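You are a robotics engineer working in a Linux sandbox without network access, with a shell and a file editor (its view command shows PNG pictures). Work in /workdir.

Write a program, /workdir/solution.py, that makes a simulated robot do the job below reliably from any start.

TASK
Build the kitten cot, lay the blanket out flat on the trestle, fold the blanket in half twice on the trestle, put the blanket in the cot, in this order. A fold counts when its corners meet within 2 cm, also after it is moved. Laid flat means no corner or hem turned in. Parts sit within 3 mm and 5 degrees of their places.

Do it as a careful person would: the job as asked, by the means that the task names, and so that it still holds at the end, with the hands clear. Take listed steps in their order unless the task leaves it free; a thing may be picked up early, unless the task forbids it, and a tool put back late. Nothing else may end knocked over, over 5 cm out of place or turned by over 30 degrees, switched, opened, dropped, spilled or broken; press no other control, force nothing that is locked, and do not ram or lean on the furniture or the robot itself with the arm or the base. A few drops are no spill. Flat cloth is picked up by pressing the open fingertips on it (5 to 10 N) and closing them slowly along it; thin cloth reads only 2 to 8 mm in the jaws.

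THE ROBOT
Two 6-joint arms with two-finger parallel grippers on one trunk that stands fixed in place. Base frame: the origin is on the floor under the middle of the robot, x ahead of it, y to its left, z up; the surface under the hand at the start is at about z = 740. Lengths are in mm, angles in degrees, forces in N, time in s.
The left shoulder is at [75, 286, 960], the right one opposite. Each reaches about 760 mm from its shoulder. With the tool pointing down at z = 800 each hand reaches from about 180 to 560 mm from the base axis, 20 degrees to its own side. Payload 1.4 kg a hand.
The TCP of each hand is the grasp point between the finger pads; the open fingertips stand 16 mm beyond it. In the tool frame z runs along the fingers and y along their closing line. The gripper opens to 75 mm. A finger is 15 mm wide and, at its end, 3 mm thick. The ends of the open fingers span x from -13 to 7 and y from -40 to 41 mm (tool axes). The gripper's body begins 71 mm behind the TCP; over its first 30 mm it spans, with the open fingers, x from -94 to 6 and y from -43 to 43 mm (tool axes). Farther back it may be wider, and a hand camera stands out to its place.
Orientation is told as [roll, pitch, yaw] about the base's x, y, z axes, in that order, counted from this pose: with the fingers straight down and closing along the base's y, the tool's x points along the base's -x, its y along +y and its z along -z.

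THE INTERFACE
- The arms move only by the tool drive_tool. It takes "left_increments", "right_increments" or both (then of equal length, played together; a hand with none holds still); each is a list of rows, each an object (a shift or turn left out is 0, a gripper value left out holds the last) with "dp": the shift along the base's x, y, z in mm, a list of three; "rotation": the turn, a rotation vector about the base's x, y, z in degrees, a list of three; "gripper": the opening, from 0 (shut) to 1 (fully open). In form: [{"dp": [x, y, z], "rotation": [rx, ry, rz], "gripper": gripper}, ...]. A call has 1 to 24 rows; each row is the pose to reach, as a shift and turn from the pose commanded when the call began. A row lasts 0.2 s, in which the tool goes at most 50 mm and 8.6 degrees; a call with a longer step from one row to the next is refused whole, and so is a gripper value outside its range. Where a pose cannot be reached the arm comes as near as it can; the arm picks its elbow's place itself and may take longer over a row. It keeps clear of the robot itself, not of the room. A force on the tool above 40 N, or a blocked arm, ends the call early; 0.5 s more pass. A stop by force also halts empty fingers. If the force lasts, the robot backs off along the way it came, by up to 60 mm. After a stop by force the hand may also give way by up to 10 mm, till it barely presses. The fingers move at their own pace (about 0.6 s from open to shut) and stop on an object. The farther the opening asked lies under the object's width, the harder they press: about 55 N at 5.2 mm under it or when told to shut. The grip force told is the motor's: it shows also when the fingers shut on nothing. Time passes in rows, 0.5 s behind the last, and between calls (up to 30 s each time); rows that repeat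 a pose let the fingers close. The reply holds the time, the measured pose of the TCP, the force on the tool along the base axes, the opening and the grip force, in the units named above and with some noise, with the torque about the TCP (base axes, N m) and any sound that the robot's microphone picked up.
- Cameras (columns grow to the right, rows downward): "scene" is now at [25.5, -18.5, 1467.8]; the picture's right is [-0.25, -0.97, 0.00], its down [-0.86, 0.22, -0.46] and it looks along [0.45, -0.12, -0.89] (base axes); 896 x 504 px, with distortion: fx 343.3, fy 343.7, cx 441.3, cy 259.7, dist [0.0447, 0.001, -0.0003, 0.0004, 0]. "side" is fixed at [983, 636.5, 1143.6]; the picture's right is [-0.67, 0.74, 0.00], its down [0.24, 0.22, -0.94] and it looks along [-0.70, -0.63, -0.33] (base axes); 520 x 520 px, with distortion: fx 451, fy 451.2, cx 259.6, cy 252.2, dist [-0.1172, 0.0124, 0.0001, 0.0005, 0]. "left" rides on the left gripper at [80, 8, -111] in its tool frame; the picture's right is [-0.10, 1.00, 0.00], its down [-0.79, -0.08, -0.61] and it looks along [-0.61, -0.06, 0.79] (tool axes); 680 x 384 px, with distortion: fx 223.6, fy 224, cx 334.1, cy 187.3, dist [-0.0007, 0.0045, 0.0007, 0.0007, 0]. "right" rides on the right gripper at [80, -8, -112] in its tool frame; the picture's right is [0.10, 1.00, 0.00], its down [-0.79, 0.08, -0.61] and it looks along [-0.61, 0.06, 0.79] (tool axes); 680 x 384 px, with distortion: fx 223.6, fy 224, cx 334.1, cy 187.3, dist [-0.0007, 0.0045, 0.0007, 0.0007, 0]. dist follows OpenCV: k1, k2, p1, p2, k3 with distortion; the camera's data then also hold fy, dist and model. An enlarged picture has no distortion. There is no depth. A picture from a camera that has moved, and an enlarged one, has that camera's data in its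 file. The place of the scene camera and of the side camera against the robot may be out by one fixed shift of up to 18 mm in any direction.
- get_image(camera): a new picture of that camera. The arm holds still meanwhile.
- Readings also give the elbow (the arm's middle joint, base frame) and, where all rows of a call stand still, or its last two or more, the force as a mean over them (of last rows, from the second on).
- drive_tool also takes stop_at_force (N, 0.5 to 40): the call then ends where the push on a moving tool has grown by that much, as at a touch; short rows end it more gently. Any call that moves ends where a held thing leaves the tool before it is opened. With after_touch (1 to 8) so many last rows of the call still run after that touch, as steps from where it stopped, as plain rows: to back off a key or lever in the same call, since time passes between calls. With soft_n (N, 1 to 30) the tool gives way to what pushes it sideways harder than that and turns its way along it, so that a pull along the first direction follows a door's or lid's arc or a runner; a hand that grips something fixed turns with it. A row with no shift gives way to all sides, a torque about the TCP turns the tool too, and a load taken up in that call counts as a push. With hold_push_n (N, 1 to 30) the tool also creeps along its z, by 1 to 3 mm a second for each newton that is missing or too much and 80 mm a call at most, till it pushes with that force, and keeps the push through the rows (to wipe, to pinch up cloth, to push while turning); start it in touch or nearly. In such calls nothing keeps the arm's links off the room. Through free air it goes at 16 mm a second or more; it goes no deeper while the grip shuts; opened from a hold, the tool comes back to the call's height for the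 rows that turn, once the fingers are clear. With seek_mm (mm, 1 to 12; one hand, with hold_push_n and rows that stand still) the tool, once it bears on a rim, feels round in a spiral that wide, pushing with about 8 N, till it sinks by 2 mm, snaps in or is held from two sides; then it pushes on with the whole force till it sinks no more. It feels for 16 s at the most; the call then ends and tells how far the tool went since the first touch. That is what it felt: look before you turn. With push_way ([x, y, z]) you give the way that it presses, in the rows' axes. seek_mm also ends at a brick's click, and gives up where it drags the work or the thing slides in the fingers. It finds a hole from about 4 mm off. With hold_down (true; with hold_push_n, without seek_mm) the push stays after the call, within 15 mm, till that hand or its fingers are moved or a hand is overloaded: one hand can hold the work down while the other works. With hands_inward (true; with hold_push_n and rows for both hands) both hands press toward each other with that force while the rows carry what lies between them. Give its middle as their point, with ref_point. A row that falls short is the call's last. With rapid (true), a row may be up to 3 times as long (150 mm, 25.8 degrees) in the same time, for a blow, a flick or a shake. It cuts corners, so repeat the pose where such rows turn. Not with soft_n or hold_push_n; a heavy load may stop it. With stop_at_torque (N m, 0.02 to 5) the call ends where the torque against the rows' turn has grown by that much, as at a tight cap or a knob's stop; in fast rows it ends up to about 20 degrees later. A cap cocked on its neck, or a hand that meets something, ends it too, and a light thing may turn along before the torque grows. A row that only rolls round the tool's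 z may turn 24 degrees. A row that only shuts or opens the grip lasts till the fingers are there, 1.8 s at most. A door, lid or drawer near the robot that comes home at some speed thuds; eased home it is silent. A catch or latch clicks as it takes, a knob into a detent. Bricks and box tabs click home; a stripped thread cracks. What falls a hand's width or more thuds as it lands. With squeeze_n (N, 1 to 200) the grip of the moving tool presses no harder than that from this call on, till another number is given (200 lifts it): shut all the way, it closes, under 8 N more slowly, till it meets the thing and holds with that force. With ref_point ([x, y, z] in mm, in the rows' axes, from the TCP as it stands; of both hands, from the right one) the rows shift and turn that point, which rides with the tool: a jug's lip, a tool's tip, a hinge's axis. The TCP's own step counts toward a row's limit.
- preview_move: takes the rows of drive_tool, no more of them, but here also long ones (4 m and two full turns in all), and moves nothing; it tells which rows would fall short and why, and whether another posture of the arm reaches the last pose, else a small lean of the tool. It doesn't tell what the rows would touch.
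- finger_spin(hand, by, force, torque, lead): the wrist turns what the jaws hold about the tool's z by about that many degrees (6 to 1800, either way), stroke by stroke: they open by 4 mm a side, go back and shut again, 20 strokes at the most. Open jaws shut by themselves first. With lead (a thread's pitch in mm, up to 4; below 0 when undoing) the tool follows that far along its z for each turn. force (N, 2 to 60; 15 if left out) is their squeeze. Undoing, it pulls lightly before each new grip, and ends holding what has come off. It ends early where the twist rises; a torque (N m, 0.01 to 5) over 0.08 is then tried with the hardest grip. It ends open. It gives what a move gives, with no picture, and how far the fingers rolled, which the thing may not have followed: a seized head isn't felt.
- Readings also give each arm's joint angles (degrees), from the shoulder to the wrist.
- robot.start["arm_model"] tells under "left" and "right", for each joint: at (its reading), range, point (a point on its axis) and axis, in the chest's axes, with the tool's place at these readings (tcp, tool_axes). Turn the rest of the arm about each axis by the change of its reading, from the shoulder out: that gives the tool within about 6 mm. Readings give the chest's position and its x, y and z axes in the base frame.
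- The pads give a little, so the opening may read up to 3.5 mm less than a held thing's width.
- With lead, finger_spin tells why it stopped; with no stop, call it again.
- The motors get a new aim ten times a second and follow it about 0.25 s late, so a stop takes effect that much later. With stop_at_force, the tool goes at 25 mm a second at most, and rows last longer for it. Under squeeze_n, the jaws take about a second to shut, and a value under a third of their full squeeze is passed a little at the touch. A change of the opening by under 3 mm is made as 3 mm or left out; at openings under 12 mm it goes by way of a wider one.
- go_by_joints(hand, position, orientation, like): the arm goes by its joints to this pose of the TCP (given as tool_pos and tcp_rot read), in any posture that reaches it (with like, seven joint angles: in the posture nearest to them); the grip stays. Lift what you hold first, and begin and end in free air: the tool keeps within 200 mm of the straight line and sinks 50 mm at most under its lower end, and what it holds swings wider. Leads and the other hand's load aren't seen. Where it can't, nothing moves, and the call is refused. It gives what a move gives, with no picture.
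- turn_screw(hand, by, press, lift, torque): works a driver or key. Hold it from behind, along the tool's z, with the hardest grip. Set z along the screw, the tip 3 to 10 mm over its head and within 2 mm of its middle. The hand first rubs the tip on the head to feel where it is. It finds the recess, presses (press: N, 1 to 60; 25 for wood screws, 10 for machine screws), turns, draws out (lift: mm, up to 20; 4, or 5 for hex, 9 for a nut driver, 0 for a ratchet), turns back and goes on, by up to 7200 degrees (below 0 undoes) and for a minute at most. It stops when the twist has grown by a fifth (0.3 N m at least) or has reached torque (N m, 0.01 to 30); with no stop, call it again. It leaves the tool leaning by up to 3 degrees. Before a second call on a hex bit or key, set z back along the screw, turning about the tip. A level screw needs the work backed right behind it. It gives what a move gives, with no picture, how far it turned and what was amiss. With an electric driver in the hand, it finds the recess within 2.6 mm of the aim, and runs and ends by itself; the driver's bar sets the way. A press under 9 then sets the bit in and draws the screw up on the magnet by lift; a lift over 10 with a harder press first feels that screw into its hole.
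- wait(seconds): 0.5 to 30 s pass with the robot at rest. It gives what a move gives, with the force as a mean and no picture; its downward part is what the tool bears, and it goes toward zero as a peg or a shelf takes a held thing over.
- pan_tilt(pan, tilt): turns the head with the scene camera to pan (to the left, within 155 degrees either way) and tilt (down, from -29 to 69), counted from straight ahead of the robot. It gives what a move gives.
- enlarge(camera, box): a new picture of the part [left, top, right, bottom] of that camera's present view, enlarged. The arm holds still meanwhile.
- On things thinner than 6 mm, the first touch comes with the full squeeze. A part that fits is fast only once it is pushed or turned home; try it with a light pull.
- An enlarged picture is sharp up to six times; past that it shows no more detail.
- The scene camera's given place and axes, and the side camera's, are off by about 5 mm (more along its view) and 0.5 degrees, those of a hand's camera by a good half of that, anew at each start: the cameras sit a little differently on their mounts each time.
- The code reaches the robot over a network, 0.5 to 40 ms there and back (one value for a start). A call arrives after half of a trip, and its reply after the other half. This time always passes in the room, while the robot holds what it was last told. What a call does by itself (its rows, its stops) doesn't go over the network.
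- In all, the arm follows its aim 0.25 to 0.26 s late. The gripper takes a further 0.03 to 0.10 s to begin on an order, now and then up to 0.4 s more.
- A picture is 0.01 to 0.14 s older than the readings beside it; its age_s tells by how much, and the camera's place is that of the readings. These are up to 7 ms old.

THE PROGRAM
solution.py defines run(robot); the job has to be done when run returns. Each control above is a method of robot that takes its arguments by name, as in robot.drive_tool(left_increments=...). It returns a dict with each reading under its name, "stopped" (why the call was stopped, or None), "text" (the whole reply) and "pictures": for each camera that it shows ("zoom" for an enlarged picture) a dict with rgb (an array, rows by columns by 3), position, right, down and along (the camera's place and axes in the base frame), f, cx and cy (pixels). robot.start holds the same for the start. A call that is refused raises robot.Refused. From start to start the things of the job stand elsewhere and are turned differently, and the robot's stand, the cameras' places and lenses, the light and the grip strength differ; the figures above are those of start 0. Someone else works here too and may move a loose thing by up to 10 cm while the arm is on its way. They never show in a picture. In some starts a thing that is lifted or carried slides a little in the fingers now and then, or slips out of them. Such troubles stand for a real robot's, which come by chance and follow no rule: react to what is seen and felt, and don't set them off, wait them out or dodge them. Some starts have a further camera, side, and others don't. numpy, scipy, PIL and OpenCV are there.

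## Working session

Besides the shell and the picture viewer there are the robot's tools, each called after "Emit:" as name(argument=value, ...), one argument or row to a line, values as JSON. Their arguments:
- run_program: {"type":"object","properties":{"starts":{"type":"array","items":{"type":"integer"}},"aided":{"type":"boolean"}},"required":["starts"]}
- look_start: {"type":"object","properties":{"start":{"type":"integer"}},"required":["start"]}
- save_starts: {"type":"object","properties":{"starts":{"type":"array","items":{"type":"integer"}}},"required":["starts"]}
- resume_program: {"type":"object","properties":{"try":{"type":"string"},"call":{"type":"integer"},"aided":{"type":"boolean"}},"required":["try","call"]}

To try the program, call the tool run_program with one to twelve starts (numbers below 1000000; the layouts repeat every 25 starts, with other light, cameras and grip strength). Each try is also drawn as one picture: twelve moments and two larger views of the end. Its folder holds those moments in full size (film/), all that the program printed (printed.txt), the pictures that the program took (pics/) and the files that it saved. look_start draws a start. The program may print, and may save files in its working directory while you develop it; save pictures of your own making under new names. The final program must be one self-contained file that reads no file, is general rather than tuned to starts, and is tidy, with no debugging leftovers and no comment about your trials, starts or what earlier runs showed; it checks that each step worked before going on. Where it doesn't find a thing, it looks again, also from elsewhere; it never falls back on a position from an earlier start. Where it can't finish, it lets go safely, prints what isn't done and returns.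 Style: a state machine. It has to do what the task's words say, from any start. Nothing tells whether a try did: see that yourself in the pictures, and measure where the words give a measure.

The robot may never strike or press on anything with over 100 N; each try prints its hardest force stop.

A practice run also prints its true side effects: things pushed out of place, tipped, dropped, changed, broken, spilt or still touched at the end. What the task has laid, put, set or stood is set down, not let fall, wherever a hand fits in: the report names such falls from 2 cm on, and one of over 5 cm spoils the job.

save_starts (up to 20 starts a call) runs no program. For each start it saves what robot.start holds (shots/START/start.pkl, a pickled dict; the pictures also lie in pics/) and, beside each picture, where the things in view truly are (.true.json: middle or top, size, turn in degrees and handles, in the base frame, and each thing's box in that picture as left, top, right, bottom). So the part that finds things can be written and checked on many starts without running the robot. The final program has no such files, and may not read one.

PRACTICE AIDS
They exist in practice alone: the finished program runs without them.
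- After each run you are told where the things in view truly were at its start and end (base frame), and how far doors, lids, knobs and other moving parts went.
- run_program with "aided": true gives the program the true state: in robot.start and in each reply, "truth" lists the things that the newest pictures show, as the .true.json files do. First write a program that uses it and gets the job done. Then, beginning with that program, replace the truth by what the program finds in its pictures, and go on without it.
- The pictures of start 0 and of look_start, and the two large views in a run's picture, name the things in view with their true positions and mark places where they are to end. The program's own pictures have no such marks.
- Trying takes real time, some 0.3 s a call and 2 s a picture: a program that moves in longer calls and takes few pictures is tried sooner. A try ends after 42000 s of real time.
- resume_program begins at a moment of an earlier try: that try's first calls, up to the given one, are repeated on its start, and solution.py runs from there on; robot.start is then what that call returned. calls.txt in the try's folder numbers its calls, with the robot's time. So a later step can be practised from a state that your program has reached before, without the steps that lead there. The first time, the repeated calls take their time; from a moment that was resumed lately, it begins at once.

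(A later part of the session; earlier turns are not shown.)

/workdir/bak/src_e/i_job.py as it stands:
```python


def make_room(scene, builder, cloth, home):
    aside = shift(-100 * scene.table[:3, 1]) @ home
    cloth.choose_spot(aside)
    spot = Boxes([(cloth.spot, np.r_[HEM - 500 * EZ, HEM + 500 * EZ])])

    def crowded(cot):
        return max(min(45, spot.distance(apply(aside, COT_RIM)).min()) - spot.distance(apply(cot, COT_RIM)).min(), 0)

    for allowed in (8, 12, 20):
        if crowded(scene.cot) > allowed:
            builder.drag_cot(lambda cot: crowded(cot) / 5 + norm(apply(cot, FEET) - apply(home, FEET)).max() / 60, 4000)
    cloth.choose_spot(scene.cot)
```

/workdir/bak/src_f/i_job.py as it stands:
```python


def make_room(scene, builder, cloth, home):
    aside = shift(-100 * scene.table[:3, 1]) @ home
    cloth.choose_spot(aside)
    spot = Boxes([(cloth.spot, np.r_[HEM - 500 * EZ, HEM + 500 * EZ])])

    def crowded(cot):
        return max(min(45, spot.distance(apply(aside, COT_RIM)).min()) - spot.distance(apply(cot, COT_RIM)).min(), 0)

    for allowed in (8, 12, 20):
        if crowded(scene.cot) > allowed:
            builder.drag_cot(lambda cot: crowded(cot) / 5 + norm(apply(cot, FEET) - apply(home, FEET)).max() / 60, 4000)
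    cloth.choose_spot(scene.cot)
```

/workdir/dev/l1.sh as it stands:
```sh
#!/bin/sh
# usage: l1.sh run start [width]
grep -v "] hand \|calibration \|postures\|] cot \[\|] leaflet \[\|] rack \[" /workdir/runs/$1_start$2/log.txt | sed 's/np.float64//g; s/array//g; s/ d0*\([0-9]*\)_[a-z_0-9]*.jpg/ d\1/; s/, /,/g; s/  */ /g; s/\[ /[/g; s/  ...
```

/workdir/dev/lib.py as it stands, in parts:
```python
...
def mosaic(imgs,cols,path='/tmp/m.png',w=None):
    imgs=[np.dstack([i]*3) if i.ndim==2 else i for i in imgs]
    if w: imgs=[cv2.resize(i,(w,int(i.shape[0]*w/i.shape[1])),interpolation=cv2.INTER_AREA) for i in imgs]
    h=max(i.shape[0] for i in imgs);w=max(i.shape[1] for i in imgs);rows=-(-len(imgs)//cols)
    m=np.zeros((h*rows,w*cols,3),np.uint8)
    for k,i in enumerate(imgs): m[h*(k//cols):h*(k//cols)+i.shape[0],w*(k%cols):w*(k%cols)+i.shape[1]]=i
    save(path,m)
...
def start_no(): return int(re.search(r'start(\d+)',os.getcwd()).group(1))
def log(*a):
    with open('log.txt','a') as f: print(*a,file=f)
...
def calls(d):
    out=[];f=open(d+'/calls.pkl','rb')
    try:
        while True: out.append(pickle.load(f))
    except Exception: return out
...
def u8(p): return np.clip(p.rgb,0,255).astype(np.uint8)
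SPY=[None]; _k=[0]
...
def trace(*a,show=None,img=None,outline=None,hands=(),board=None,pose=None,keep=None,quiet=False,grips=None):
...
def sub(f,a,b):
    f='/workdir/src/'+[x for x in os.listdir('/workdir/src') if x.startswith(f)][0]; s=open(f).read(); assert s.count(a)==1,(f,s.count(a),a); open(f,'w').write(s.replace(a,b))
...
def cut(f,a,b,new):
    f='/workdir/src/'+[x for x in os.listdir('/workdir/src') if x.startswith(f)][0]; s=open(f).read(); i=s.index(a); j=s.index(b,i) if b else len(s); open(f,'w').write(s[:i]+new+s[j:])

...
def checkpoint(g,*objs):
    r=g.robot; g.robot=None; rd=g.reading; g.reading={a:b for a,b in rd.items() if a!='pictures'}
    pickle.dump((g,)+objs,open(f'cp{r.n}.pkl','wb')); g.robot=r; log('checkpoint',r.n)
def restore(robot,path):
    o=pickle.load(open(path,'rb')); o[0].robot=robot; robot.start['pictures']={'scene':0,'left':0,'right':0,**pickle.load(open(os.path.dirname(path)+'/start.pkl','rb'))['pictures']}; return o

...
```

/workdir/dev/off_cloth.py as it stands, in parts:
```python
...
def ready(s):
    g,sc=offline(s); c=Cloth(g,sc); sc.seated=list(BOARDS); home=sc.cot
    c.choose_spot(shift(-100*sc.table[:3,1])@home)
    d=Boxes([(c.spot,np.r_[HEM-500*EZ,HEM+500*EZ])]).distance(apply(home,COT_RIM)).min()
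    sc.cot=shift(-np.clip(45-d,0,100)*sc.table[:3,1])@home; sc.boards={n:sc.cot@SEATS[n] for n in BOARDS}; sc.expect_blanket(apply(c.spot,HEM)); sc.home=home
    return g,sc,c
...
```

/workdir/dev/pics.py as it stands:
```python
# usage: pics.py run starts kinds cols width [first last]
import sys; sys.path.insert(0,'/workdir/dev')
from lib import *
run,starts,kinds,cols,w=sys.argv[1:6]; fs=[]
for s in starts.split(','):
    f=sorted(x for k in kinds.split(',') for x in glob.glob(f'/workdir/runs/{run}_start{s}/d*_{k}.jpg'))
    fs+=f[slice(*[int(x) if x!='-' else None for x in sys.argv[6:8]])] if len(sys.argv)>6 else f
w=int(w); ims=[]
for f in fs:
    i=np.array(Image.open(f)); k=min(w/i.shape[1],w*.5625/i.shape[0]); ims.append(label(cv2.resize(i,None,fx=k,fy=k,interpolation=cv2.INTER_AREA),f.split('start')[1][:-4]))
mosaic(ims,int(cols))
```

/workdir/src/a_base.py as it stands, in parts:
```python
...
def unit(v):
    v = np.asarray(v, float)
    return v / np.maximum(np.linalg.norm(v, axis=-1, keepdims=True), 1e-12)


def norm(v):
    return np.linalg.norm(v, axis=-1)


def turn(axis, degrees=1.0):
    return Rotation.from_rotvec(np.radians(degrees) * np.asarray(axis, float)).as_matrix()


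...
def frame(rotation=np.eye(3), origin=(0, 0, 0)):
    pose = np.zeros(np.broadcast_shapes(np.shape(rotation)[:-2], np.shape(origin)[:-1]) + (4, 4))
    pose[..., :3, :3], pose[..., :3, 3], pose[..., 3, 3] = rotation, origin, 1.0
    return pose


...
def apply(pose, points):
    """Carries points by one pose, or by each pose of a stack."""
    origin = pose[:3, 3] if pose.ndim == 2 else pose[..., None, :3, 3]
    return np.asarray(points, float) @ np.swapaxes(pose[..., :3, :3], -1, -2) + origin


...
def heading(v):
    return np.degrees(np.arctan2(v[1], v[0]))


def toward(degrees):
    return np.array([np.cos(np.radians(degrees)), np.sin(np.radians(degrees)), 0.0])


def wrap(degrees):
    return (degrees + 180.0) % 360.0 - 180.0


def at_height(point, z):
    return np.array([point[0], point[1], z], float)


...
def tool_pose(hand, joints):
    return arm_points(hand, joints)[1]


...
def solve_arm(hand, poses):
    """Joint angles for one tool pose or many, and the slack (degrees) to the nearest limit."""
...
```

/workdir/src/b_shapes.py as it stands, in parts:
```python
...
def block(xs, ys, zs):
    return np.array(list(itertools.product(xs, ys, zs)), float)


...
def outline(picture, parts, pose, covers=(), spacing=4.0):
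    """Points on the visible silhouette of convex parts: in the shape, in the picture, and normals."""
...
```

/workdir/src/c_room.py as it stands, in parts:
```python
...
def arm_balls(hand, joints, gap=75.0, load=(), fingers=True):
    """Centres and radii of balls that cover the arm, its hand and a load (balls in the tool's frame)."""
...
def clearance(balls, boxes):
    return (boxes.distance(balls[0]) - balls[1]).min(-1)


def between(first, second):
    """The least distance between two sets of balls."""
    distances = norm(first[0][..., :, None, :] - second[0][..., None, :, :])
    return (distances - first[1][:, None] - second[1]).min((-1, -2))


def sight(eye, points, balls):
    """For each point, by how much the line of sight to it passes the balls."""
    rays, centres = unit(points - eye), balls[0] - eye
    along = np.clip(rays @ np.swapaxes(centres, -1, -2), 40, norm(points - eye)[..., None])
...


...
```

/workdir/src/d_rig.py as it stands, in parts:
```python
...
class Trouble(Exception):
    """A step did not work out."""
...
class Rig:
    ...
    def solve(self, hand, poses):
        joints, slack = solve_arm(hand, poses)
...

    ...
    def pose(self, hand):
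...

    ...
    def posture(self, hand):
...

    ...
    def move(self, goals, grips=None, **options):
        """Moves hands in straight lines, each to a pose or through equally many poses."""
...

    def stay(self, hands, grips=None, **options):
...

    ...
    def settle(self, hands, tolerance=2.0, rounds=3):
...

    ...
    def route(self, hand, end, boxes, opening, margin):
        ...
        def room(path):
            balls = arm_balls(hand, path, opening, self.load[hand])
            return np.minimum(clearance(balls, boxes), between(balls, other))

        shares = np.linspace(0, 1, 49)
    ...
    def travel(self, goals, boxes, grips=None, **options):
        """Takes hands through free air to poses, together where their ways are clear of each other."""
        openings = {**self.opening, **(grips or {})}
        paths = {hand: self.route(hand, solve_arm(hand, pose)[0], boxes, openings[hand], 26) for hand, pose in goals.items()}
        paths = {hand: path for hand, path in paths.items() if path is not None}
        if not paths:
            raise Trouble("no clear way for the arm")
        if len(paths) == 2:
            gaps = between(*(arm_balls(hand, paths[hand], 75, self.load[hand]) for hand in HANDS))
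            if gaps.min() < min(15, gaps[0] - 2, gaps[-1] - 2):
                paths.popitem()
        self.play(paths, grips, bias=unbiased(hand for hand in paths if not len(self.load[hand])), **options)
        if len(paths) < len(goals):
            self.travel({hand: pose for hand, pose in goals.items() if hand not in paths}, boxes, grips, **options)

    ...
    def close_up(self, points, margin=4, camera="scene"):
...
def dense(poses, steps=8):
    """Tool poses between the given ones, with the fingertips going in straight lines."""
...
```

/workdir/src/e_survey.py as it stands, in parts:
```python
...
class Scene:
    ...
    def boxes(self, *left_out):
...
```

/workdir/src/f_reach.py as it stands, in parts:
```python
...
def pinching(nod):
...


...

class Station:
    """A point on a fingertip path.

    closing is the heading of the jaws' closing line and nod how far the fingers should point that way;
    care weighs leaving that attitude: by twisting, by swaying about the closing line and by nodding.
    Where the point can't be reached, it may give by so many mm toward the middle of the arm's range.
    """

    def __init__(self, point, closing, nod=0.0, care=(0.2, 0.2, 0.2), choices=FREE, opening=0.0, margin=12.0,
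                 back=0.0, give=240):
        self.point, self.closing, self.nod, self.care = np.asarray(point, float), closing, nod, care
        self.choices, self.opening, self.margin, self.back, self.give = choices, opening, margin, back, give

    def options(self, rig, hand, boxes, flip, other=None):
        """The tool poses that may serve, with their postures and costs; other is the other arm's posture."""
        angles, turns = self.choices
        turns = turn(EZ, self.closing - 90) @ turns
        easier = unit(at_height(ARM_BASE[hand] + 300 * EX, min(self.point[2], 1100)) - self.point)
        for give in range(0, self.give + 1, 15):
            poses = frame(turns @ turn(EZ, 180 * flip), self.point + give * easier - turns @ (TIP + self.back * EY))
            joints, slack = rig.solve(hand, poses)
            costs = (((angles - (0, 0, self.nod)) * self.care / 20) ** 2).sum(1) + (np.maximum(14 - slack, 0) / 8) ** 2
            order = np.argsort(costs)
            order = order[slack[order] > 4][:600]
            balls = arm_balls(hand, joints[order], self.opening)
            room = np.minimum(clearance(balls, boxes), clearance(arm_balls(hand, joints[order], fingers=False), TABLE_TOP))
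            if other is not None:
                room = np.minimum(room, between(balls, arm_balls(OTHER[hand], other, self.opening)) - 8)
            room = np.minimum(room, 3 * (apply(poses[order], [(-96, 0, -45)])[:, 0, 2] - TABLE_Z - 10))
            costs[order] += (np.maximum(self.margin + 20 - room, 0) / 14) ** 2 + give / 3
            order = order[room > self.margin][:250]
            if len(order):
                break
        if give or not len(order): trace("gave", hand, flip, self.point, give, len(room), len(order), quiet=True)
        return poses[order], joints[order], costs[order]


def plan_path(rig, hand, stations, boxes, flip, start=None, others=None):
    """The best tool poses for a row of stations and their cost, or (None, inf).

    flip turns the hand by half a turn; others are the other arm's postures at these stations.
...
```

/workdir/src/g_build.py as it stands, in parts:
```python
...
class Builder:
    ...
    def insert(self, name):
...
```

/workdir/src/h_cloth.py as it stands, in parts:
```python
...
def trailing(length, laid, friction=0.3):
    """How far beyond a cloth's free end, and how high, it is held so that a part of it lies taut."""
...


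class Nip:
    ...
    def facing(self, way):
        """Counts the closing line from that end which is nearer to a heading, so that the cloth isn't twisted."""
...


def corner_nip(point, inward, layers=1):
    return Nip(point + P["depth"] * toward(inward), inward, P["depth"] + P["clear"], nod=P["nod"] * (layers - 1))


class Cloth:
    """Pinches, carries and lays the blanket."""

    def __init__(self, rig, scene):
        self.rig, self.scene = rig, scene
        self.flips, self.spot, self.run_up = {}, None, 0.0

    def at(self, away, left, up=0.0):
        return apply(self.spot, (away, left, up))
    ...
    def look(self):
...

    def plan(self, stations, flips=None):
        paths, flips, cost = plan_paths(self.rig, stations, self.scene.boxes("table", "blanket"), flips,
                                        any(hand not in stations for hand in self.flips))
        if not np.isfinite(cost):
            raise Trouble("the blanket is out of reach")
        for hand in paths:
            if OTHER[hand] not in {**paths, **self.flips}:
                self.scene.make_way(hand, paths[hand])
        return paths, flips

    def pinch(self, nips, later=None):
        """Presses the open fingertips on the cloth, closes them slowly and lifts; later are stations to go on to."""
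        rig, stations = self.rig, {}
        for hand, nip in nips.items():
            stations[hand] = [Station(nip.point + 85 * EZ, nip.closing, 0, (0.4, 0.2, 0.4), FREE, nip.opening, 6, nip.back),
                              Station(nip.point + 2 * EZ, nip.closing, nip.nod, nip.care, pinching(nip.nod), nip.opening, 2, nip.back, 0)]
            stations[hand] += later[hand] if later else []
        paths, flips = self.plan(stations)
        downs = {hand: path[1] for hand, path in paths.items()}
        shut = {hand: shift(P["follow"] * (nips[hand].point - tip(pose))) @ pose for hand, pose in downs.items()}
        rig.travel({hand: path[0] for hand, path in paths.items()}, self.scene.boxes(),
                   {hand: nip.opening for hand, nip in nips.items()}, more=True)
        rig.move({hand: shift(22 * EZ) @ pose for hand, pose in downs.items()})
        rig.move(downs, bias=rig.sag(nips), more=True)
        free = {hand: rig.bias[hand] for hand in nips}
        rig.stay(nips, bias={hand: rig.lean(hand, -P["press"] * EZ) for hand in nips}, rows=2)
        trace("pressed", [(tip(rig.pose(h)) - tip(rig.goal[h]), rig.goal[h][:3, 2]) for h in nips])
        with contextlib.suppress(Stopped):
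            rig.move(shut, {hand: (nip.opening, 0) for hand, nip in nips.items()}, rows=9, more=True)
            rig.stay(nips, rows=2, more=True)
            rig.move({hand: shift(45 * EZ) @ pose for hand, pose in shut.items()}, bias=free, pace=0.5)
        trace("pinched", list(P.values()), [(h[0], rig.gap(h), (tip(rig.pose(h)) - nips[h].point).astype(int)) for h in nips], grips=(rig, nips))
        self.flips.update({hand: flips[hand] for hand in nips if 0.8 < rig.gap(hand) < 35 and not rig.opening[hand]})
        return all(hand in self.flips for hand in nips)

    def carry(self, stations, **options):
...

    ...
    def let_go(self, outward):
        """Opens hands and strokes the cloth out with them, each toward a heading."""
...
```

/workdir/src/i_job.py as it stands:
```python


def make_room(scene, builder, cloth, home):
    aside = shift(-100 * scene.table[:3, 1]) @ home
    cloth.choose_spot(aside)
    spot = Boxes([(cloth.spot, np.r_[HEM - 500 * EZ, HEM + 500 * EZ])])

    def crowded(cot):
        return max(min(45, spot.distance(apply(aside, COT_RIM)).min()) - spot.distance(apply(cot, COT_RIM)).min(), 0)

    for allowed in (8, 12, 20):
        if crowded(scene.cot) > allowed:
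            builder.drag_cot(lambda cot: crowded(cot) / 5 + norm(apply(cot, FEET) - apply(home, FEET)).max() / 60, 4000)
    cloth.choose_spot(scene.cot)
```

```bash
cd /workdir && python3 - <<'E'
import sys; sys.path.insert(0,'dev')
from lib import *
cut('f','class Station:',None,'''class Station:
    """A point on a fingertip path.

    closing is the heading of the jaws' closing line and nod how far the fingers should point that way;
    care weighs leaving that attitude: by twisting, by swaying about the closing line and by nodding.
    Where the point can't be reached, it may give by so many mm toward the middle of the arm's range.
    shown are points that the arm should not hide from the head camera.
    """

    def __init__(self, point, closing, nod=0.0, care=(0.2, 0.2, 0.2), choices=FREE, opening=0.0, margin=12.0,
                 back=0.0, give=240, shown=None):
        self.point, self.closing, self.nod, self.care = np.asarray(point, float), closing, nod, care
        self.choices, self.opening, self.margin, self.back, self.give = choices, opening, margin, back, give
        self.shown = shown

    def options(self, rig, hand, boxes, flip):
        """The postures that may serve, and their costs; flip turns the hand by half a turn."""
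        angles, turns = self.choices
        turns = turn(EZ, self.closing - 90) @ turns
        easier = unit(at_height(ARM_BASE[hand] + 300 * EX, min(self.point[2], 1100)) - self.point)
        for give in range(0, self.give + 1, 15):
            poses = frame(turns @ turn(EZ, 180 * flip), self.point + give * easier - turns @ (TIP + self.back * EY))
            joints, slack = rig.solve(hand, poses)
            costs = (((angles - (0, 0, self.nod)) * self.care / 20) ** 2).sum(1) + (np.maximum(14 - slack, 0) / 8) ** 2
            order = np.argsort(costs)
            order = order[slack[order] > 4][:600]
            joints, poses, costs = joints[order], poses[order], costs[order] + give / 3
            balls = arm_balls(hand, joints, self.opening)
            room = np.minimum.reduce([clearance(balls, boxes), clearance(arm_balls(hand, joints, fingers=False), TABLE_TOP),
                                      3 * (apply(poses, [(-96, 0, -45)])[:, 0, 2] - TABLE_Z - 10)]) - self.margin
            if (room > 0).any():
                break
        if self.shown is not None:
            costs += np.clip(25 - sight(rig.view.eye, self.shown, balls), 0, 50).sum(1) / 12
        return joints[room > 0], (costs + (np.maximum(20 - room, 0) / 14) ** 2)[room > 0]


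def arm_gap(hand, joints, others):
    return between(arm_balls(hand, joints, 50), arm_balls(OTHER[hand], others, 50))


def jostling(gaps):
    return (np.maximum(60 - gaps, 0) / 20) ** 2 + (np.maximum(38 - gaps, 0) / 3) ** 2


def best_path(hand, options, start, others):
    """The best postures among the options of a row of stations, and their cost; others are the other arm's postures."""
    layers, totals, before = [], np.zeros(1), None if start is None else start[None]
    for index, (joints, costs) in enumerate(options):
        if not len(joints):
            return np.inf, None
        if others is not None:
            costs = costs + jostling(arm_gap(hand, joints, others[index]))
        joints, costs = joints[np.argsort(costs)[:250]], np.sort(costs)[:250]
        steps = np.zeros((1, len(joints))) if before is None else (((joints - before[:, None]) / 50) ** 2).sum(-1)
        layers.append((joints, np.argmin(totals[:, None] + steps, 0)))
        totals, before = (totals[:, None] + steps).min(0) + costs, joints
    path, best = [], np.argmin(totals)
    for joints, back in reversed(layers):
        path.insert(0, joints[best])
        best = back[best]
    return totals.min(), np.array(path)


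def plan_paths(rig, stations, boxes, flips=None, crowded=False):
    """Paths for one hand or for two that keep clear of each other: (cost, {hand: poses}, {hand: flip}).

    With flips given, the hands already hold something and go on from where they are.
    With crowded, a hand that has no stations can't make way.
    """
    options = {hand: {flip: [station.options(rig, hand, boxes, flip) for station in row]
                      for flip in ([flips[hand]] if flips else (0, 1))} for hand, row in stations.items()}
    still = {OTHER[hand]: np.tile(rig.posture(OTHER[hand]), (len(row), 1)) for hand, row in stations.items() if crowded}

    def plan(hand, others):
        return min((best_path(hand, row, rig.posture(hand) if flips else None, others) + (flip,)
                    for flip, row in options[hand].items()), key=lambda found: found[0])

    def in_turn(hands):
        costs, postures, chosen = {}, dict(still), {}
        for hand in hands:
            costs[hand], postures[hand], chosen[hand] = plan(hand, postures.get(OTHER[hand]))
            if postures[hand] is None:
                return np.inf, {}, {}, np.inf
        paths, gap = {hand: tool_pose(hand, joints) for hand, joints in postures.items()}, np.inf
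        if len(paths) == 2:
            gap = arm_gap("left", *(solve_arm(hand, dense(paths[hand], 4))[0] for hand in HANDS)).min()
        cost = sum(costs.values()) + jostling(gap) if gap > 20 else np.inf
        return cost, {hand: paths[hand] for hand in stations}, chosen, gap

    best = in_turn(stations)
    if len(stations) == 2 and best[3] < 70:
        best = min(in_turn(HANDS * 2), in_turn(HANDS[::-1] * 2), key=lambda found: found[0])
    return best[:3]
''')
sub('h','paths, flips, cost = plan_paths','cost, paths, flips = plan_paths')
sub('d','between(balls, other))\n','between(balls, other) - 14)\n')
sub('d','min(15, gaps[0] - 2','min(35, gaps[0] - 2')
open('src/i_fold.py','w').write('''

# ---------------------------------------------------------------- folding

Q = dict(lead=11, off=22, nod4=22, wall=30, low=26)


def rectangle(outline, way):
    """Where the four sides of an outline meet, counter-clockwise from the near right as seen along a heading."""
    points, lines = outline.points[:, :2], []
    box = cv2.boxPoints(cv2.minAreaRect(points.astype(np.float32))).astype(float)
    box = np.array([box[np.argmax(unit(box - box.mean(0)) @ toward(way + angle)[:2])] for angle in (-135, -45, 45, 135)])
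    for start, end in zip(box, np.roll(box, -1, 0)):
        along = unit(end - start)
        run, inset = (points - start) @ along, (points - start) @ (-along[1], along[0])
        side = points[(inset < inset[np.abs(run - norm(end - start) / 2) < 30].min() + 25) & (run > 30) & (run < norm(end - start) - 30)]
        x, y, *point = cv2.fitLine(side.astype(np.float32), cv2.DIST_HUBER, 0, 0.01, 0.01).ravel()
        lines.append((-y, x, np.dot((-y, x), point)))
    return np.array([at_height(np.linalg.solve([a[:2], b[:2]], [a[2], b[2]]), TABLE_Z) for a, b in zip(np.roll(lines, 1, 0), lines)])


class Fold:
    """The way of the hands that bring one edge of the lying blanket over onto the opposite one.

    corners run counter-clockwise from the right end of the edge that is lifted, as seen along the fold;
    sides tells for each hand whether it takes the left end (1) or the right one (-1).
    """

    def __init__(self, corners, sides, layers, drag):
        self.sides, self.layers, self.low = sides, layers, 6 + 10 * layers
        start, end = corners[[0, 3]].mean(0), corners[[1, 2]].mean(0)
        self.way, self.length = heading(end - start), norm(end - start)
        self.ends = {hand: corners[(3 + side) // 2] - drag * toward(self.way) for hand, side in sides.items()}
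        self.nips = {hand: corner_nip(corners[(3 + 3 * side) // 2], self.way - 45 * side, layers).facing(self.way)
                     for hand, side in sides.items()}
        lying, free, half = self.length / 2 + 40, self.length - 25, norm(corners[3] - corners[0]) / 2 - 14
        line = self.length - drag - lying
        high = np.interp(lying, *trailing(free, np.linspace(0, free - 1, 50)))
        course = [(12 + line / 4, 0.4 * high), (0.6 * line, 0.75 * high), (line, high), (line, free - lying + 35)]
        self.lift = {hand: [Station(start + turn(EZ, self.way) @ (run, side * half, up), self.way, give=30) for run, up in course]
                     for hand, side in sides.items()}
        for row in self.lift.values():
            row[-1].shown = np.array(list(self.ends.values()))

    def descent(self):
        return {hand: [Station(self.ends[hand] + Q["off"] * toward(self.way - 135 * side) - share * self.length / 2 * toward(self.way)
                               + (self.low + 0.375 * share * self.length) * EZ, self.way + 40 * side * (1 - share),
                               -15 * (share < 0.3), (0.3, 0.3, 0.3), opening=20, margin=4, give=0)
                       for share in (0.8, 0.45, 0.15, 0)] for hand, side in self.sides.items()}

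    def course(self):
        return {hand: self.lift[hand][2:] + row[1::2] for hand, row in self.descent().items()}


class Folder:
    """Folds the flat blanket twice and lays it in the cot."""

    def __init__(self, cloth):
        self.cloth, self.rig, self.scene = cloth, cloth.rig, cloth.scene

    def fold(self, folds, leads):
        """Makes the easiest of some folds; leads tells how far each corner is to land from the one that is seen."""
        cloth, rig = self.cloth, self.rig
        fold = min(folds, key=lambda fold: cloth.effort(fold.nips, fold.course())) if folds[1:] else folds[0]
        trace("fold", fold.sides, fold.ends)
        cloth.take(fold.nips, fold.course())
        cloth.carry(fold.lift, pace=0.4)
        tips = [t for t in cloth.look().tips() if t.score > 0.02]
        moves = {}
        for hand, side in fold.sides.items():
            seen = [at_height(t.point - fold.ends[hand], 0) for t in tips if abs(wrap(t.inward - fold.way + 135 * side)) < 25]
            if seen and min(map(norm, seen)) < 70:
                moves[hand] = min(seen, key=norm)
        trace("moves", moves)
        if not moves:
            raise Trouble("the corners that are to be met are not in sight")
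        for hand, side in fold.sides.items():
            fold.ends[hand] += moves[hand if hand in moves else OTHER[hand]] + turn(EZ, fold.way) @ leads[side]
        paths = cloth.plan(fold.descent(), cloth.flips)[0]
        rig.move({hand: path[:-1] for hand, path in paths.items()}, pace=0.4)
        rig.move({hand: path[-1] for hand, path in paths.items()}, pace=0.3, bias=rig.sag(HANDS, 0.7))
        rig.settle(HANDS, 5, 1)
        trace("laid", [(tip(rig.pose(h)).astype(int), (tip(rig.pose(h)) - tip(rig.goal[h])).astype(int), rig.goal[h][:3, 2]) for h in HANDS], hands=HANDS)
        cloth.let_go({hand: fold.way + 45 * side for hand, side in fold.sides.items()})

    def corners(self):
        return rectangle(self.cloth.look(), self.cloth.way())

    def fold_once(self, corners):
        self.fold([Fold(corners, {"left": 1, "right": -1}, 1, SHORT / 2 - 45)], dict.fromkeys((1, -1), (0, -Q["lead"], 0)))

    def fold_twice(self, corners):
        drag = np.clip(-170 - corners[1, 1], 30, LONG / 2 - 25)
        self.fold([Fold(np.roll(corners, 1, 0), {"left": side, "right": -side}, 2, drag) for side in (1, -1)],
                  {1: (-Q["lead"] - 3, 0, 0), -1: (0, 0, 0)})

    def tuck_in(self, corners, hand="right"):
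        """Carries the folded blanket by its four corners, and lays it along the cot's diagonal."""
        cloth, rig, cot = self.cloth, self.rig, self.scene.cot
        stack, way = corners[1], heading(corners[3] - corners[1])
        inward = heading(cot[:3, 1]) + np.degrees(np.arctan2(SHORT, LONG))
        end = apply(cot, (136 - Q["wall"], -167 + Q["wall"], COT_FLOOR)) + 25 * toward(inward)
        hanging = DIAGONAL / 2 - 22
        lift = [Station(stack + run * toward(way) + up * EZ, way) for run, up in ((50, 150), (200, hanging + 40), (200, hanging + 130))]
        course = [(60, hanging + 105), (0, hanging + 25)] + [trailing(hanging, share * hanging) for share in (0.04, 0.2, 0.4, 0.6, 0.75)]
        lay = [Station(end + (hanging + 20 - run) * toward(inward) + up * EZ, inward, 15 * (up < 100), (0.3, 0.3, 0.3), opening=20, margin=4)
               for run, up in course + [(hanging + 20, Q["low"])]]
        cloth.take({hand: corner_nip(stack, heading(unit(corners[0] - stack) + unit(corners[2] - stack)), 4)}, {hand: lift[1:] + lay[1::3]})
        cloth.carry({hand: lift + lay[:2]}, pace=0.4)
        rig.stay([hand], bias=rig.sag([hand], 0.7), rows=4)
        trace("hanging", tip(rig.pose(hand)), hands=["side", "scene"])
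        cloth.carry({hand: lay[2:]}, pace=0.4)
        trace("laid", tip(rig.pose(hand)), tip(rig.goal[hand]), hands=["right", "side"])
        cloth.let_go({hand: inward + 180})
''')
os.rename('src/i_job.py','src/j_job.py')
cut('h','def corner_nip','class Cloth','''def corner_nip(point, inward, layers=1):
    depth, nod = {1: (44, 0), 2: (48, 5), 4: (54, Q["nod4"])}[layers]
    return Nip(point + depth * toward(inward), inward, (depth + 14) / np.cos(np.radians(nod)), nod=nod)


''')
cut('h','    def pinch(self','        downs =','''    def effort(self, nips, later=None):
        return plan_paths(self.rig, approaches(nips, later), self.scene.boxes("table", "blanket"), None,
                          any(hand not in nips for hand in self.flips))[0]

    def take(self, nips, later):
        for _ in range(2):
            if self.pinch({hand: nip for hand, nip in nips.items() if hand not in self.flips}, None if self.flips else later):
                return
        raise Trouble("the fingers got no hold of the blanket")

    def pinch(self, nips, later=None):
        """Presses the open fingertips on the cloth, closes them slowly and lifts; later are stations to go on to."""
        rig = self.rig
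        paths, flips = self.plan(approaches(nips, later))
''')
sub('h','class Cloth:','''def approaches(nips, later):
    return {hand: [Station(nip.point + 85 * EZ, nip.closing, nip.nod, (0.4, 0.2, 0.4), FREE, nip.opening, 6, nip.back),
                   Station(nip.point + (2 + nip.nod / 3 * np.sign(nip.nod)) * EZ, nip.closing, nip.nod, nip.care, pinching(nip.nod),
                           nip.opening, 2, nip.back, 0)] + (later[hand] if later else []) for hand, nip in nips.items()}


class Cloth:''')
E
cat dev/off_cloth.py
cat > dev/off_fold.py <<'E'
import sys; sys.path.insert(0,'/workdir/dev')
from off_cloth import *
import lib
lib.trace=lambda *a,**k:None
for s in map(int,sys.argv[1:]):
    try:
        g,sc,b,c=ready(s)[:4]; t=time.time()
        R=np.array([c.at(x,y) for x,y in ((-195,-258),(195,-258),(195,258),(-195,258))])
        f=Fold(R,{'left':1,'right':-1},1,SHORT/2-45); e1=c.effort(f.nips,f.course())
        R=np.array([c.at(x,y) for x,y in ((-150,-258),(50,-258),(50,258),(-150,258))]); drag=np.clip(-170-R[1,1],30,LONG/2-25)
        e2=[c.effort(f.nips,f.course()) for f in [Fold(np.roll(R,1,0),{'left':k,'right':-k},2,drag) for k in (1,-1)]]
        print(s,c.spot[:2,3],int(c.way()),round(e1,1),np.array(e2),round(time.time()-t,1),sc.cot[:2,3])
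    except Trouble as e: print(s,e)
E
```

```text
import sys; sys.path.insert(0,'/workdir/dev')
import lib
from lib import *
out=[]
lib.trace=lambda *a,**k: out.append(' '.join(map(fmt,a))) if a[0] in('spot',) else None
def ready(s):
    g,sc=offline(s); c=Cloth(g,sc); sc.seated=list(BOARDS); home=sc.cot
    c.choose_spot(shift(-100*sc.table[:3,1])@home)
    d=Boxes([(c.spot,np.r_[HEM-500*EZ,HEM+500*EZ])]).distance(apply(home,COT_RIM)).min()
    sc.cot=shift(-np.clip(45-d,0,100)*sc.table[:3,1])@home; sc.boards={n:sc.cot@SEATS[n] for n in BOARDS}; sc.expect_blanket(apply(c.spot,HEM)); sc.home=home
    return g,sc,c
if __name__=='__main__':
  for s in map(int,sys.argv[1:]):
    out.clear(); g,sc,c=ready(s); t=time.time()
    out.append('cot %s %d rack %s'%(c.local(sc.home[:3,3])[:2].astype(int),wrap(heading(sc.home[:3,1])-c.way()),c.local(sc.rack[:3,3])[:2].astype(int)))
    c.span=lambda: min(490,Cloth.span(c))
    for what in ('near','far'):
        try:
            k=1 if what=='far' else -1
            c.pinch({h:corner_nip(c.at(k*190,SIDE[h]*260),c.way(-SIDE[h]*(90+45*k))).facing(c.way()) for h in HANDS},c.line([(100,LONG,400)]))
            c.stretch(); c.lay(c.spot@shift(SHORT/2+c.run_up,0,0),{h:SIDE[h]*250 for h in HANDS},375,SHORT+c.run_up-15); c.let_go({h:c.way(135*SIDE[h]) for h in HANDS})
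        except Trouble as e: out.append('TROUBLE %s %s %s'%(what,e,[(t.name,t.lineno) for t in traceback.extract_tb(e.__traceback__)[1:2]])); c.flips={}
    print(s,round(g.robot.t),round(time.time()-t,1),' | '.join(re.sub(r'\s+',' ',o) for o in dict.fromkeys(out))[:420],flush=True)
```

```bash
cd /workdir && sed -i 's/g,sc,b,c=ready(s)\[:4\]/g,sc,c=ready(s)/' dev/off_fold.py && python3 - <<'E'
s=open('dev/off_fold.py').read()
s=s.replace("    except","        F=Folder(c); F.tuck_in(np.array([at_height((c.at(x,0)[0],y),740) for x,y in ((-150,R[1,1]+drag),(50,R[1,1]+drag),(50,R[1,1]+drag+260),(-150,R[1,1]+drag+260))]))\n    except").replace("print(s,e)","print(s,e,[(t.name,t.lineno) for t in traceback.extract_tb(e.__traceback__)[1:3]])")
open('dev/off_fold.py','w').write(s)
E
(python3 dev/off_fold.py $(seq 0 12) > /tmp/a & python3 dev/off_fold.py $(seq 13 24) > /tmp/b; wait; cat /tmp/a /tmp/b)
```

```text
0 [424. -90.] 0 14.7 [11. 24.] 5.2 [ 385. -520.]
1 [432. -52.] 0 11.2 [11.4 25.6] 5.0 [ 435. -506.]
2 [ 506. -134.] 0 9.1 [11.6 28.8] 5.9 [ 485. -588.]
3 [493.7 238.9] 36 inf [17.5  inf] 3.5 [745.7 -59.7]
4 [ 420. -132.] 0 13.9 [10.6 14. ] 5.6 [ 435. -570.]
5 [426. -40.] 0 13.6 [11.7 25.1] 4.7 [ 435. -470.]
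6 [521.7 219.4] 45 inf [13.3  inf] 3.6 [781.7 -95.7]
7 [ 468. -184.] 0 9.6 [10.1 15.2] 5.8 [ 435. -638.]
8 [540.  260.4] 45 inf [15.1  inf] 3.4 [781.7 -95.7]
9 [ 414. -120.] 0 14.5 [11.  14.4] 5.1 [ 435. -574.]
10 [418. -90.] 0 15.3 [11.1 23.3] 5.6 [ 385. -520.]
11 [ 494. -134.] 0 9.3 [10.7 26.5] 5.7 [ 485. -588.]
12 [ 482. -150.] 0 9.5 [10.2 23.9] 5.3 [ 485. -604.]
13 [432.   0.] 0 11.1 [12.1  inf] 3.7 [ 435. -454.]
14 [ 414. -124.] 0 14.7 [10.9 13.8] 5.5 [ 435. -570.]
15 [470. -62.] 0 8.3 [10.9 27.5] 5.0 [ 485. -520.]
16 [438. -24.] 0 10.7 [11.3 29.2] 4.7 [ 435. -470.]
17 [426. -32.] 0 12.5 [11.7 26. ] 4.7 [ 435. -470.]
18 [420.  -4.] 0 11.5 [12.2 29.3] 4.7 [ 435. -470.]
19 [ 420. -196.] 0 11.2 [10.9 11.3] 5.4 [ 435. -670.]
20 [ 482. -134.] 0 9.5 [10.6 25.5] 5.7 [ 485. -588.]
21 [ 432. -224.] 0 11.4 [12.  10.9] 5.7 [ 435. -670.]
22 [426. -32.] 0 12.5 [11.7 26. ] 4.9 [ 435. -470.]
23 [382.  -8.] 0 inf [inf inf] 2.2 [ 385. -570.]
24 [376.   2.] 0 inf [inf inf] 2.2 [ 385. -520.]
```

```bash
cd /workdir && cp dev/exp.py bak/exp_old.py && cat > dev/exp.py <<'E'
from lib import *
def resumed(robot,run,call):
    return restore(robot,f'/workdir/runs/{run}_start{start_no()}/cp{call}.pkl')
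def pop():
    L=open('/workdir/dev/queue.txt').read().strip().split('\n'); open('/workdir/dev/queue.txt','w').write('\n'.join(L[1:])); log('BEGIN',time.ctime(),L[0]); return L[0]
def true_corners(): return np.array(SPY[0].T['blanket']['own_corners'],float)
def state(c,tag):
    """offsets from the bottom corner: along the long side outward, across outward, height"""
    o=c.look(); C=true_corners(); way=c.way() if tag!='COT' else heading(c.scene.cot[:3,0]); R=rectangle(o,way); sides=norm(np.roll(R,-1,0)-R).astype(int)
    u=unit(R[1]+R[0]-R[2]-R[3]); A=np.array([u,np.cross(EZ,u),EZ]).T; rel=lambda i,j:((C[c.ids[i]]-at_height(C[c.ids[j]],740))@A).round().astype(int).tolist()
    if tag=='FLAT': c.ids=[int(np.argmin(norm(C-r))) for r in R]; log('FOLD0',sides,[int(norm((C[i]-r)[:2])) for i,r in zip(c.ids,R)]); return R
    if tag=='1': log('FOLD1',sides,'A',rel(3,2),'B',rel(0,1))
    else: log('FOLD'+tag,sides,rel(0,1),rel(3,1),rel(2,1),'max',int(max(norm((a-b)[:2]) for a in C for b in C)))
    ps=[c.rig.close_up(R[k]+block((-75,45),(-60,60),[10])+(0,15*s,0),0) for k,s in ((1,1),(2,-1))[:1+(tag=='1')]] if tag!='COT' else [c.rig.close_up(C.mean(0)+block((-60,60),(-60,60),[0]),0)]
    pickle.dump((tag,[{**p.__dict__,'rgb':u8(p)} for p in [o.picture]+ps],R,C[c.ids]),open(f'z{SPY[0].n:03d}.pkl','wb')); trace('zoom',img=np.concatenate([u8(p) for p in ps],1))
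    return R
E
cat > dev/queue.txt <<'E'
g,sc,b,c,home=resumed(robot,'018',77); F=Folder(c); F.fold_once(state(c,'FLAT')); R=state(c,'1'); checkpoint(g,sc,b,c,home); F.fold_twice(R); R=state(c,'2'); checkpoint(g,sc,b,c,home); F.tuck_in(R); state(c,'COT')
E
```

```text
(no output)
```

Emit:
resume_program(
  try="018_start1",
  call=77,
  aided=true,
)

```text
start 1: the program ran to its end; ended at 284 s after 56 calls; force stops 0; side effects: none; picture: runs/025_start1/film.png
truly, at the start (base frame, mm): headboard middle [470.0, 336.0, 820.0], turned 25.0 degrees; footboard middle [492.0, 290.0, 781.0], turned 25.0 degrees; blanket middle [458.0, -65.0, 763.0], its own corners [[430.0, 16.0, 743.0], [577.0, 16.0, 752.0], [407.0, -172.0, 749.0], [282.0, -104.0, 743.0]], 25% lying open; trestle top [580.0, -50.0, 740.0], turned -90.0 degrees; cot top [435.0, -470.0, 768.0], turned -90.0 degrees; board rack middle [481.0, 313.0, 753.0], turned 25.0 degrees; kitten cot middle [435.0, -470.0, 782.0], turned -90.0 degrees
truly, at the end (base frame, mm): headboard middle [470.0, 336.0, 820.0], turned 25.0 degrees; footboard middle [492.0, 290.0, 781.0], turned 25.0 degrees; blanket middle [501.0, -351.0, 779.0], its own corners [[467.0, -353.0, 767.0], [434.0, -538.0, 771.0], [513.0, -354.0, 743.0], [538.0, -268.0, 743.0]], 30% lying open; trestle top [580.0, -50.0, 740.0], turned -90.0 degrees; cot top [441.0, -517.0, 768.0], turned -91.0 degrees; kitten cot middle [441.0, -517.0, 782.0], turned -91.0 degrees
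```

```bash
cd /workdir && sh dev/l1.sh 025 1 260 | grep -v "BEGIN";  python3 dev/pics.py 025 1 blanket,laid,hanging,zoom 3 620 1 -
```

```text
1 0s blanket 1.02 TRUE [[625,150,743],[264,178,750],[220,-325,752],[607,-363,743]] 0.99 d1
FOLD0 [391 513 396 514] [4,11,39,14]
1 0s fold {'left': 1,'right': -1} {'left': ([518.7,170.6,740.]),'right': ([467.5,-340.7, 740.])} 
4 164s pressed [(([-1.9, 0.6, 0.7]),([0., 0.,-1.])),(([-0.2, 0.5, 1.6]),([0. ,-0.4,-0.9]))] 
7 173s pinched [44,16,8,0.5,0,12,5] [('l',2.9,([-8, 9,43])),('r',2.6,([-13, 0, 44]))] CORNER [[5,-11,9]] CORNER [[-8,-18,18]] d2
9 177s blanket 0.64 TRUE [[555,159,743],[273,157,915],[233,-325,922],[505,-352,743]] 0.76 d3
9 177s moves {'left': ([37.3,-3.9, 0.]),'right': ([35.6,-1.5, 0.])} 
13 183s laid [(([535,138,756]),([-2,-2, 0]),([0. ,-0.4,-0.9])),(([485,-332, 753]),([-2, 3,-2]),([0. ,-0.6,-0.8]))] TRUE [[555,159,743],[534,128,769],[487,-347,778],[514,-353,743]] 0.51 d4
16 189s blanket 0.53 TRUE [[555,160,743],[563,139,756],[512,-363,748],[513,-350,743]] 0.52 d5
FOLD1 [196 532 200 524] A [20,10,16] B [13,0,8]
18 189s zoom d6
checkpoint 18
18 189s fold {'left': 1,'right': -1} {'left': ([531.7,-171. , 740.]),'right': ([337.3,-145.7, 740.])} 
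21 206s pressed [(([-1.4, 0.1, 1.2]),([0.2,-0.3,-0.9])),(([-1.1, 0.4, 2.2]),([0.4, 0.3,-0.9]))] 
24 215s pinched [44,16,8,0.5,0,12,5] [('l',5.8,([4, 7,36])),('r',6.1,([-9, 8,38]))] CORNER [[5,0,3],[4,24,17]] CORNER [[101,99,1]] d7
28 221s blanket 0.36 TRUE [[533,128,971],[558,129,986],[518,-217,748],[518,-207,743]] 0.36 d8
28 221s moves {'left': ([-11.2,-38.5, 0.]),'right': ([-9.,-50., 0.])} 
33 229s laid [(([504,-180, 763]),([-3,-1,-2]),([0.3,-0.8,-0.6])),(([348,-182, 765]),([2,0,0]),([0. , 0.3,-1.]))] TRUE [[496,-186,765],[524,-180,775],[519,-227,749],[519,-217,743]] 0.26 d9
36 235s blanket 0.28 TRUE [[518,-208,760],[522,-230,753],[526,-221,748],[526,-211,743]] 0.27 d10
FOLD2 [203 275 208 258] [10,0,8] [19,-4,13] [-3,-8,20] max 22
37 235s zoom d11
checkpoint 37
41 248s pressed [(([2.3,-2.1,12.7]),([-0.1, 0.4,-0.9]))] 
43 252s pinched [44,16,8,0.5,0,12,5] [('r',0.0,([9,-14, 36]))] CORNER [[-4,-4,0],[-3,5,-4],[3,-9,15],[-15,-6,-33]] d12
45 257s pressed [(([0.6,-1.2,12.6]),([-0.1, 0.4,-0.9]))] 
47 265s pinched [44,16,8,0.5,0,12,5] [('r',2.6,([10,-17, 37]))] CORNER [[-4,7,2],[-1,-8,12],[-21,-1,-29],[-11,-7,-34]] d13
53 279s hanging [582. -413.2 1087.8] TRUE [[468,-353,768],[579,-419,1089],[513,-354,742],[538,-268,743]] 0.22 d14
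 # 54 drive_tool 282.9 ['stopped in row 12 (right hand): the held thing left the tool; the commanded pose is now the measured one']
55 283s stand left True ((0.2999999999998858),(0.0)) 
56 284s stand right True ((0.44721359549993256),(0.0)) 
EXC Stopped('stopped in row 12 (right hand): the held thing left the tool; the commanded pose is now the measured one') [('run',5),('<module>',1),('tuck_in',112),('carry',125),('move',153),('play',115),('_send',138)]
```

View /tmp/m.png

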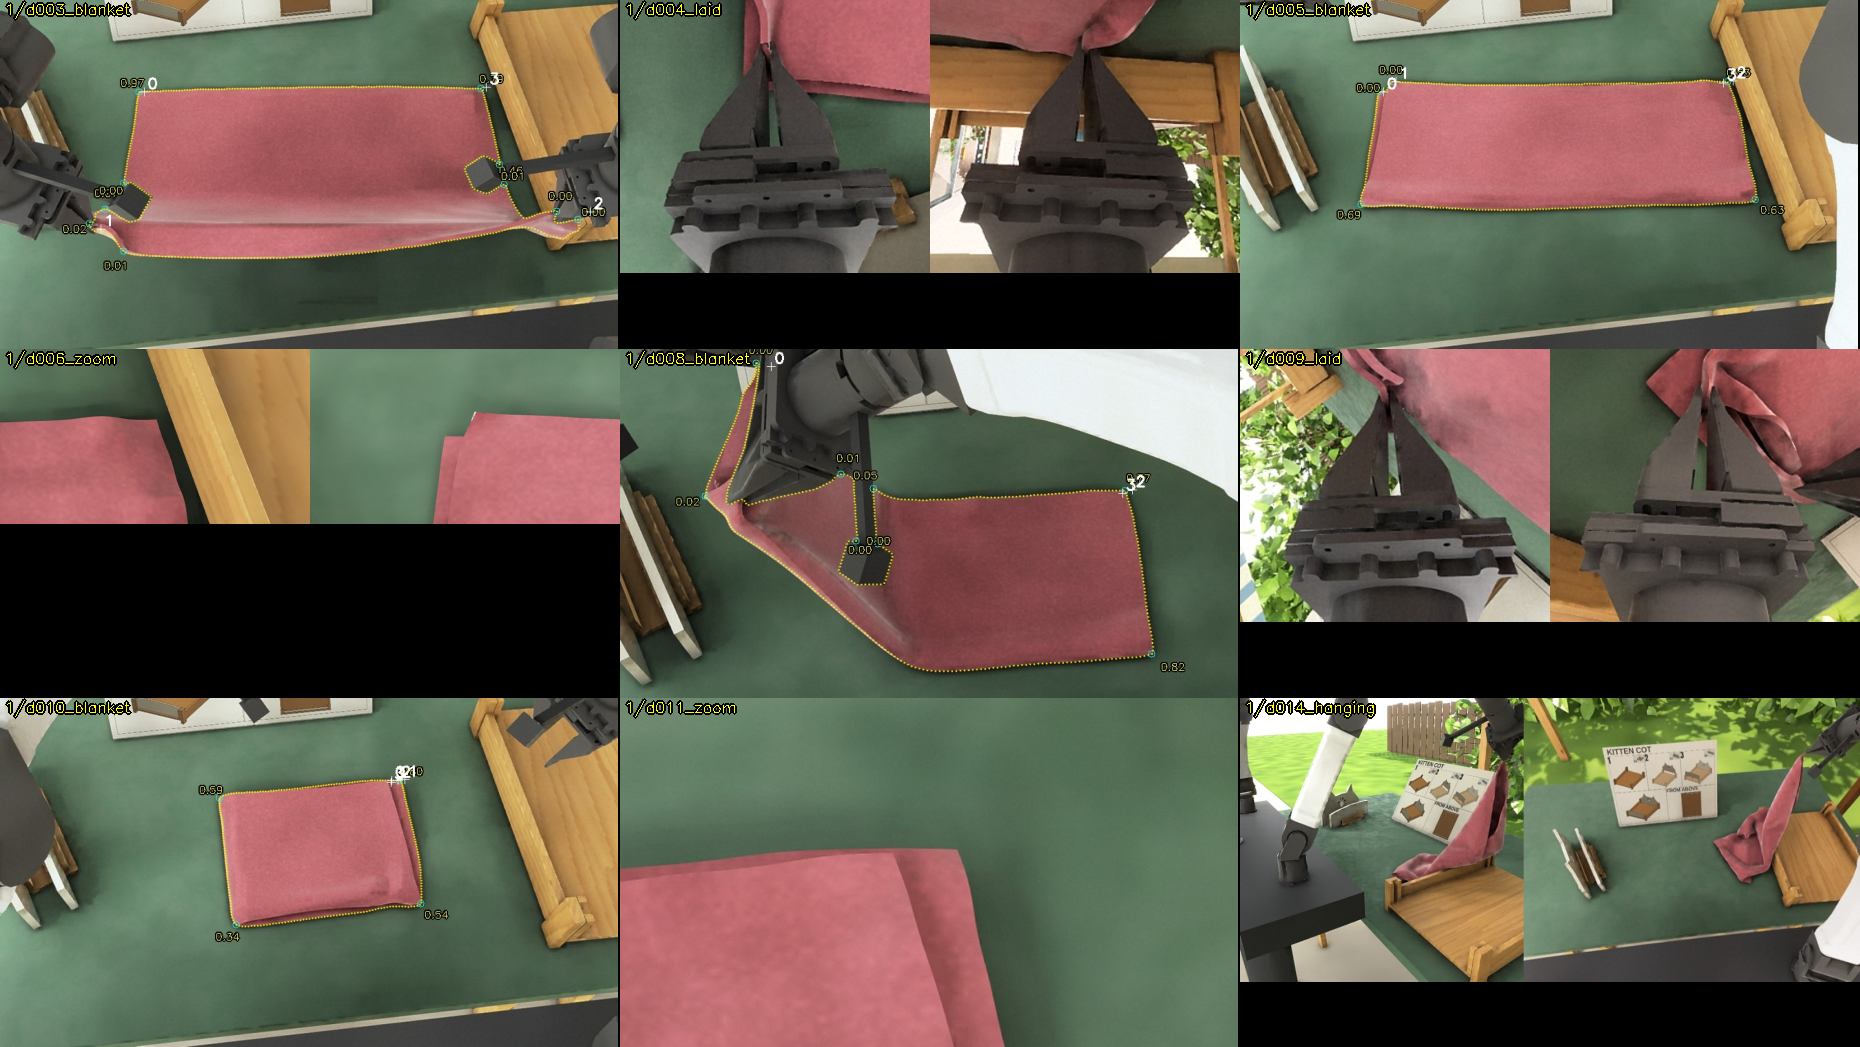

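```bash
cd /workdir && python3 - <<'E'
import sys; sys.path.insert(0,'dev')
from lib import *
fs=sorted(glob.glob('runs/025_start1/pics/*.png')); print([f.split('/')[-1] for f in fs[-9:]])
ims=[np.array(Image.open(f).convert('RGB')) for f in fs[-4:-2]+fs[-6:-5]]
ims[2]=ims[2][80:464,150:830]
ims.append(cv2.resize(np.array(Image.open('runs/021_start1/d008_pinched.jpg')),(494,384)))
mosaic(ims,2)
for c in calls('runs/025_start1')[37:48]:
    r=c[3]
    if 'right_tool_pos' in r: print(c[0],c[1],r['right_tool_pos'],r['right_tcp_rot'],r['right_contact_force'],r['right_finger_gap'],r['right_grasp_force'])
E
```

```text
['133_zoom.png', '137_left.png', '138_right.png', '142_zoom.png', '143_zoom.png', '150_zoom.png', '155_zoom.png', '160_side.png', '161_scene.png']
38 drive_tool [399.1, -330.9, 980.2] [11.5, -7.3, -70.4] [-1.3, 0.5, -0.3] 29.8 0.1
39 drive_tool [399.1, -330.9, 980.2] [11.5, -7.3, -70.4] [-1.0, 0.3, -0.6] 29.8 0.0
40 drive_tool [515.2, -229.4, 778.2] [19.9, -11.3, 29.2] [-6.2, 0.0, 1.1] 73.3 0.0
41 drive_tool [518.4, -230.0, 766.9] [19.7, -11.4, 28.7] [4.1, 0.3, 13.4] 73.0 0.1
42 drive_tool [506.5, -214.3, 794.8] [20.6, -10.9, 28.8] [0.3, -0.1, -1.0] 0.0 43.2
44 drive_tool [515.8, -227.4, 778.7] [19.8, -11.4, 29.4] [-12.5, 0.0, 2.1] 73.3 0.0
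45 drive_tool [516.8, -229.2, 766.7] [20.2, -11.2, 28.7] [-6.7, 0.9, 12.6] 73.0 0.0
46 drive_tool [507.2, -217.4, 795.4] [20.5, -10.7, 28.6] [10.3, -0.2, -0.7] 2.6 19.5
48 drive_tool [402.4, -82.6, 1155.8] [37.6, -27.8, 2.4] [-6.8, -2.1, -8.9] 2.6 19.8
```

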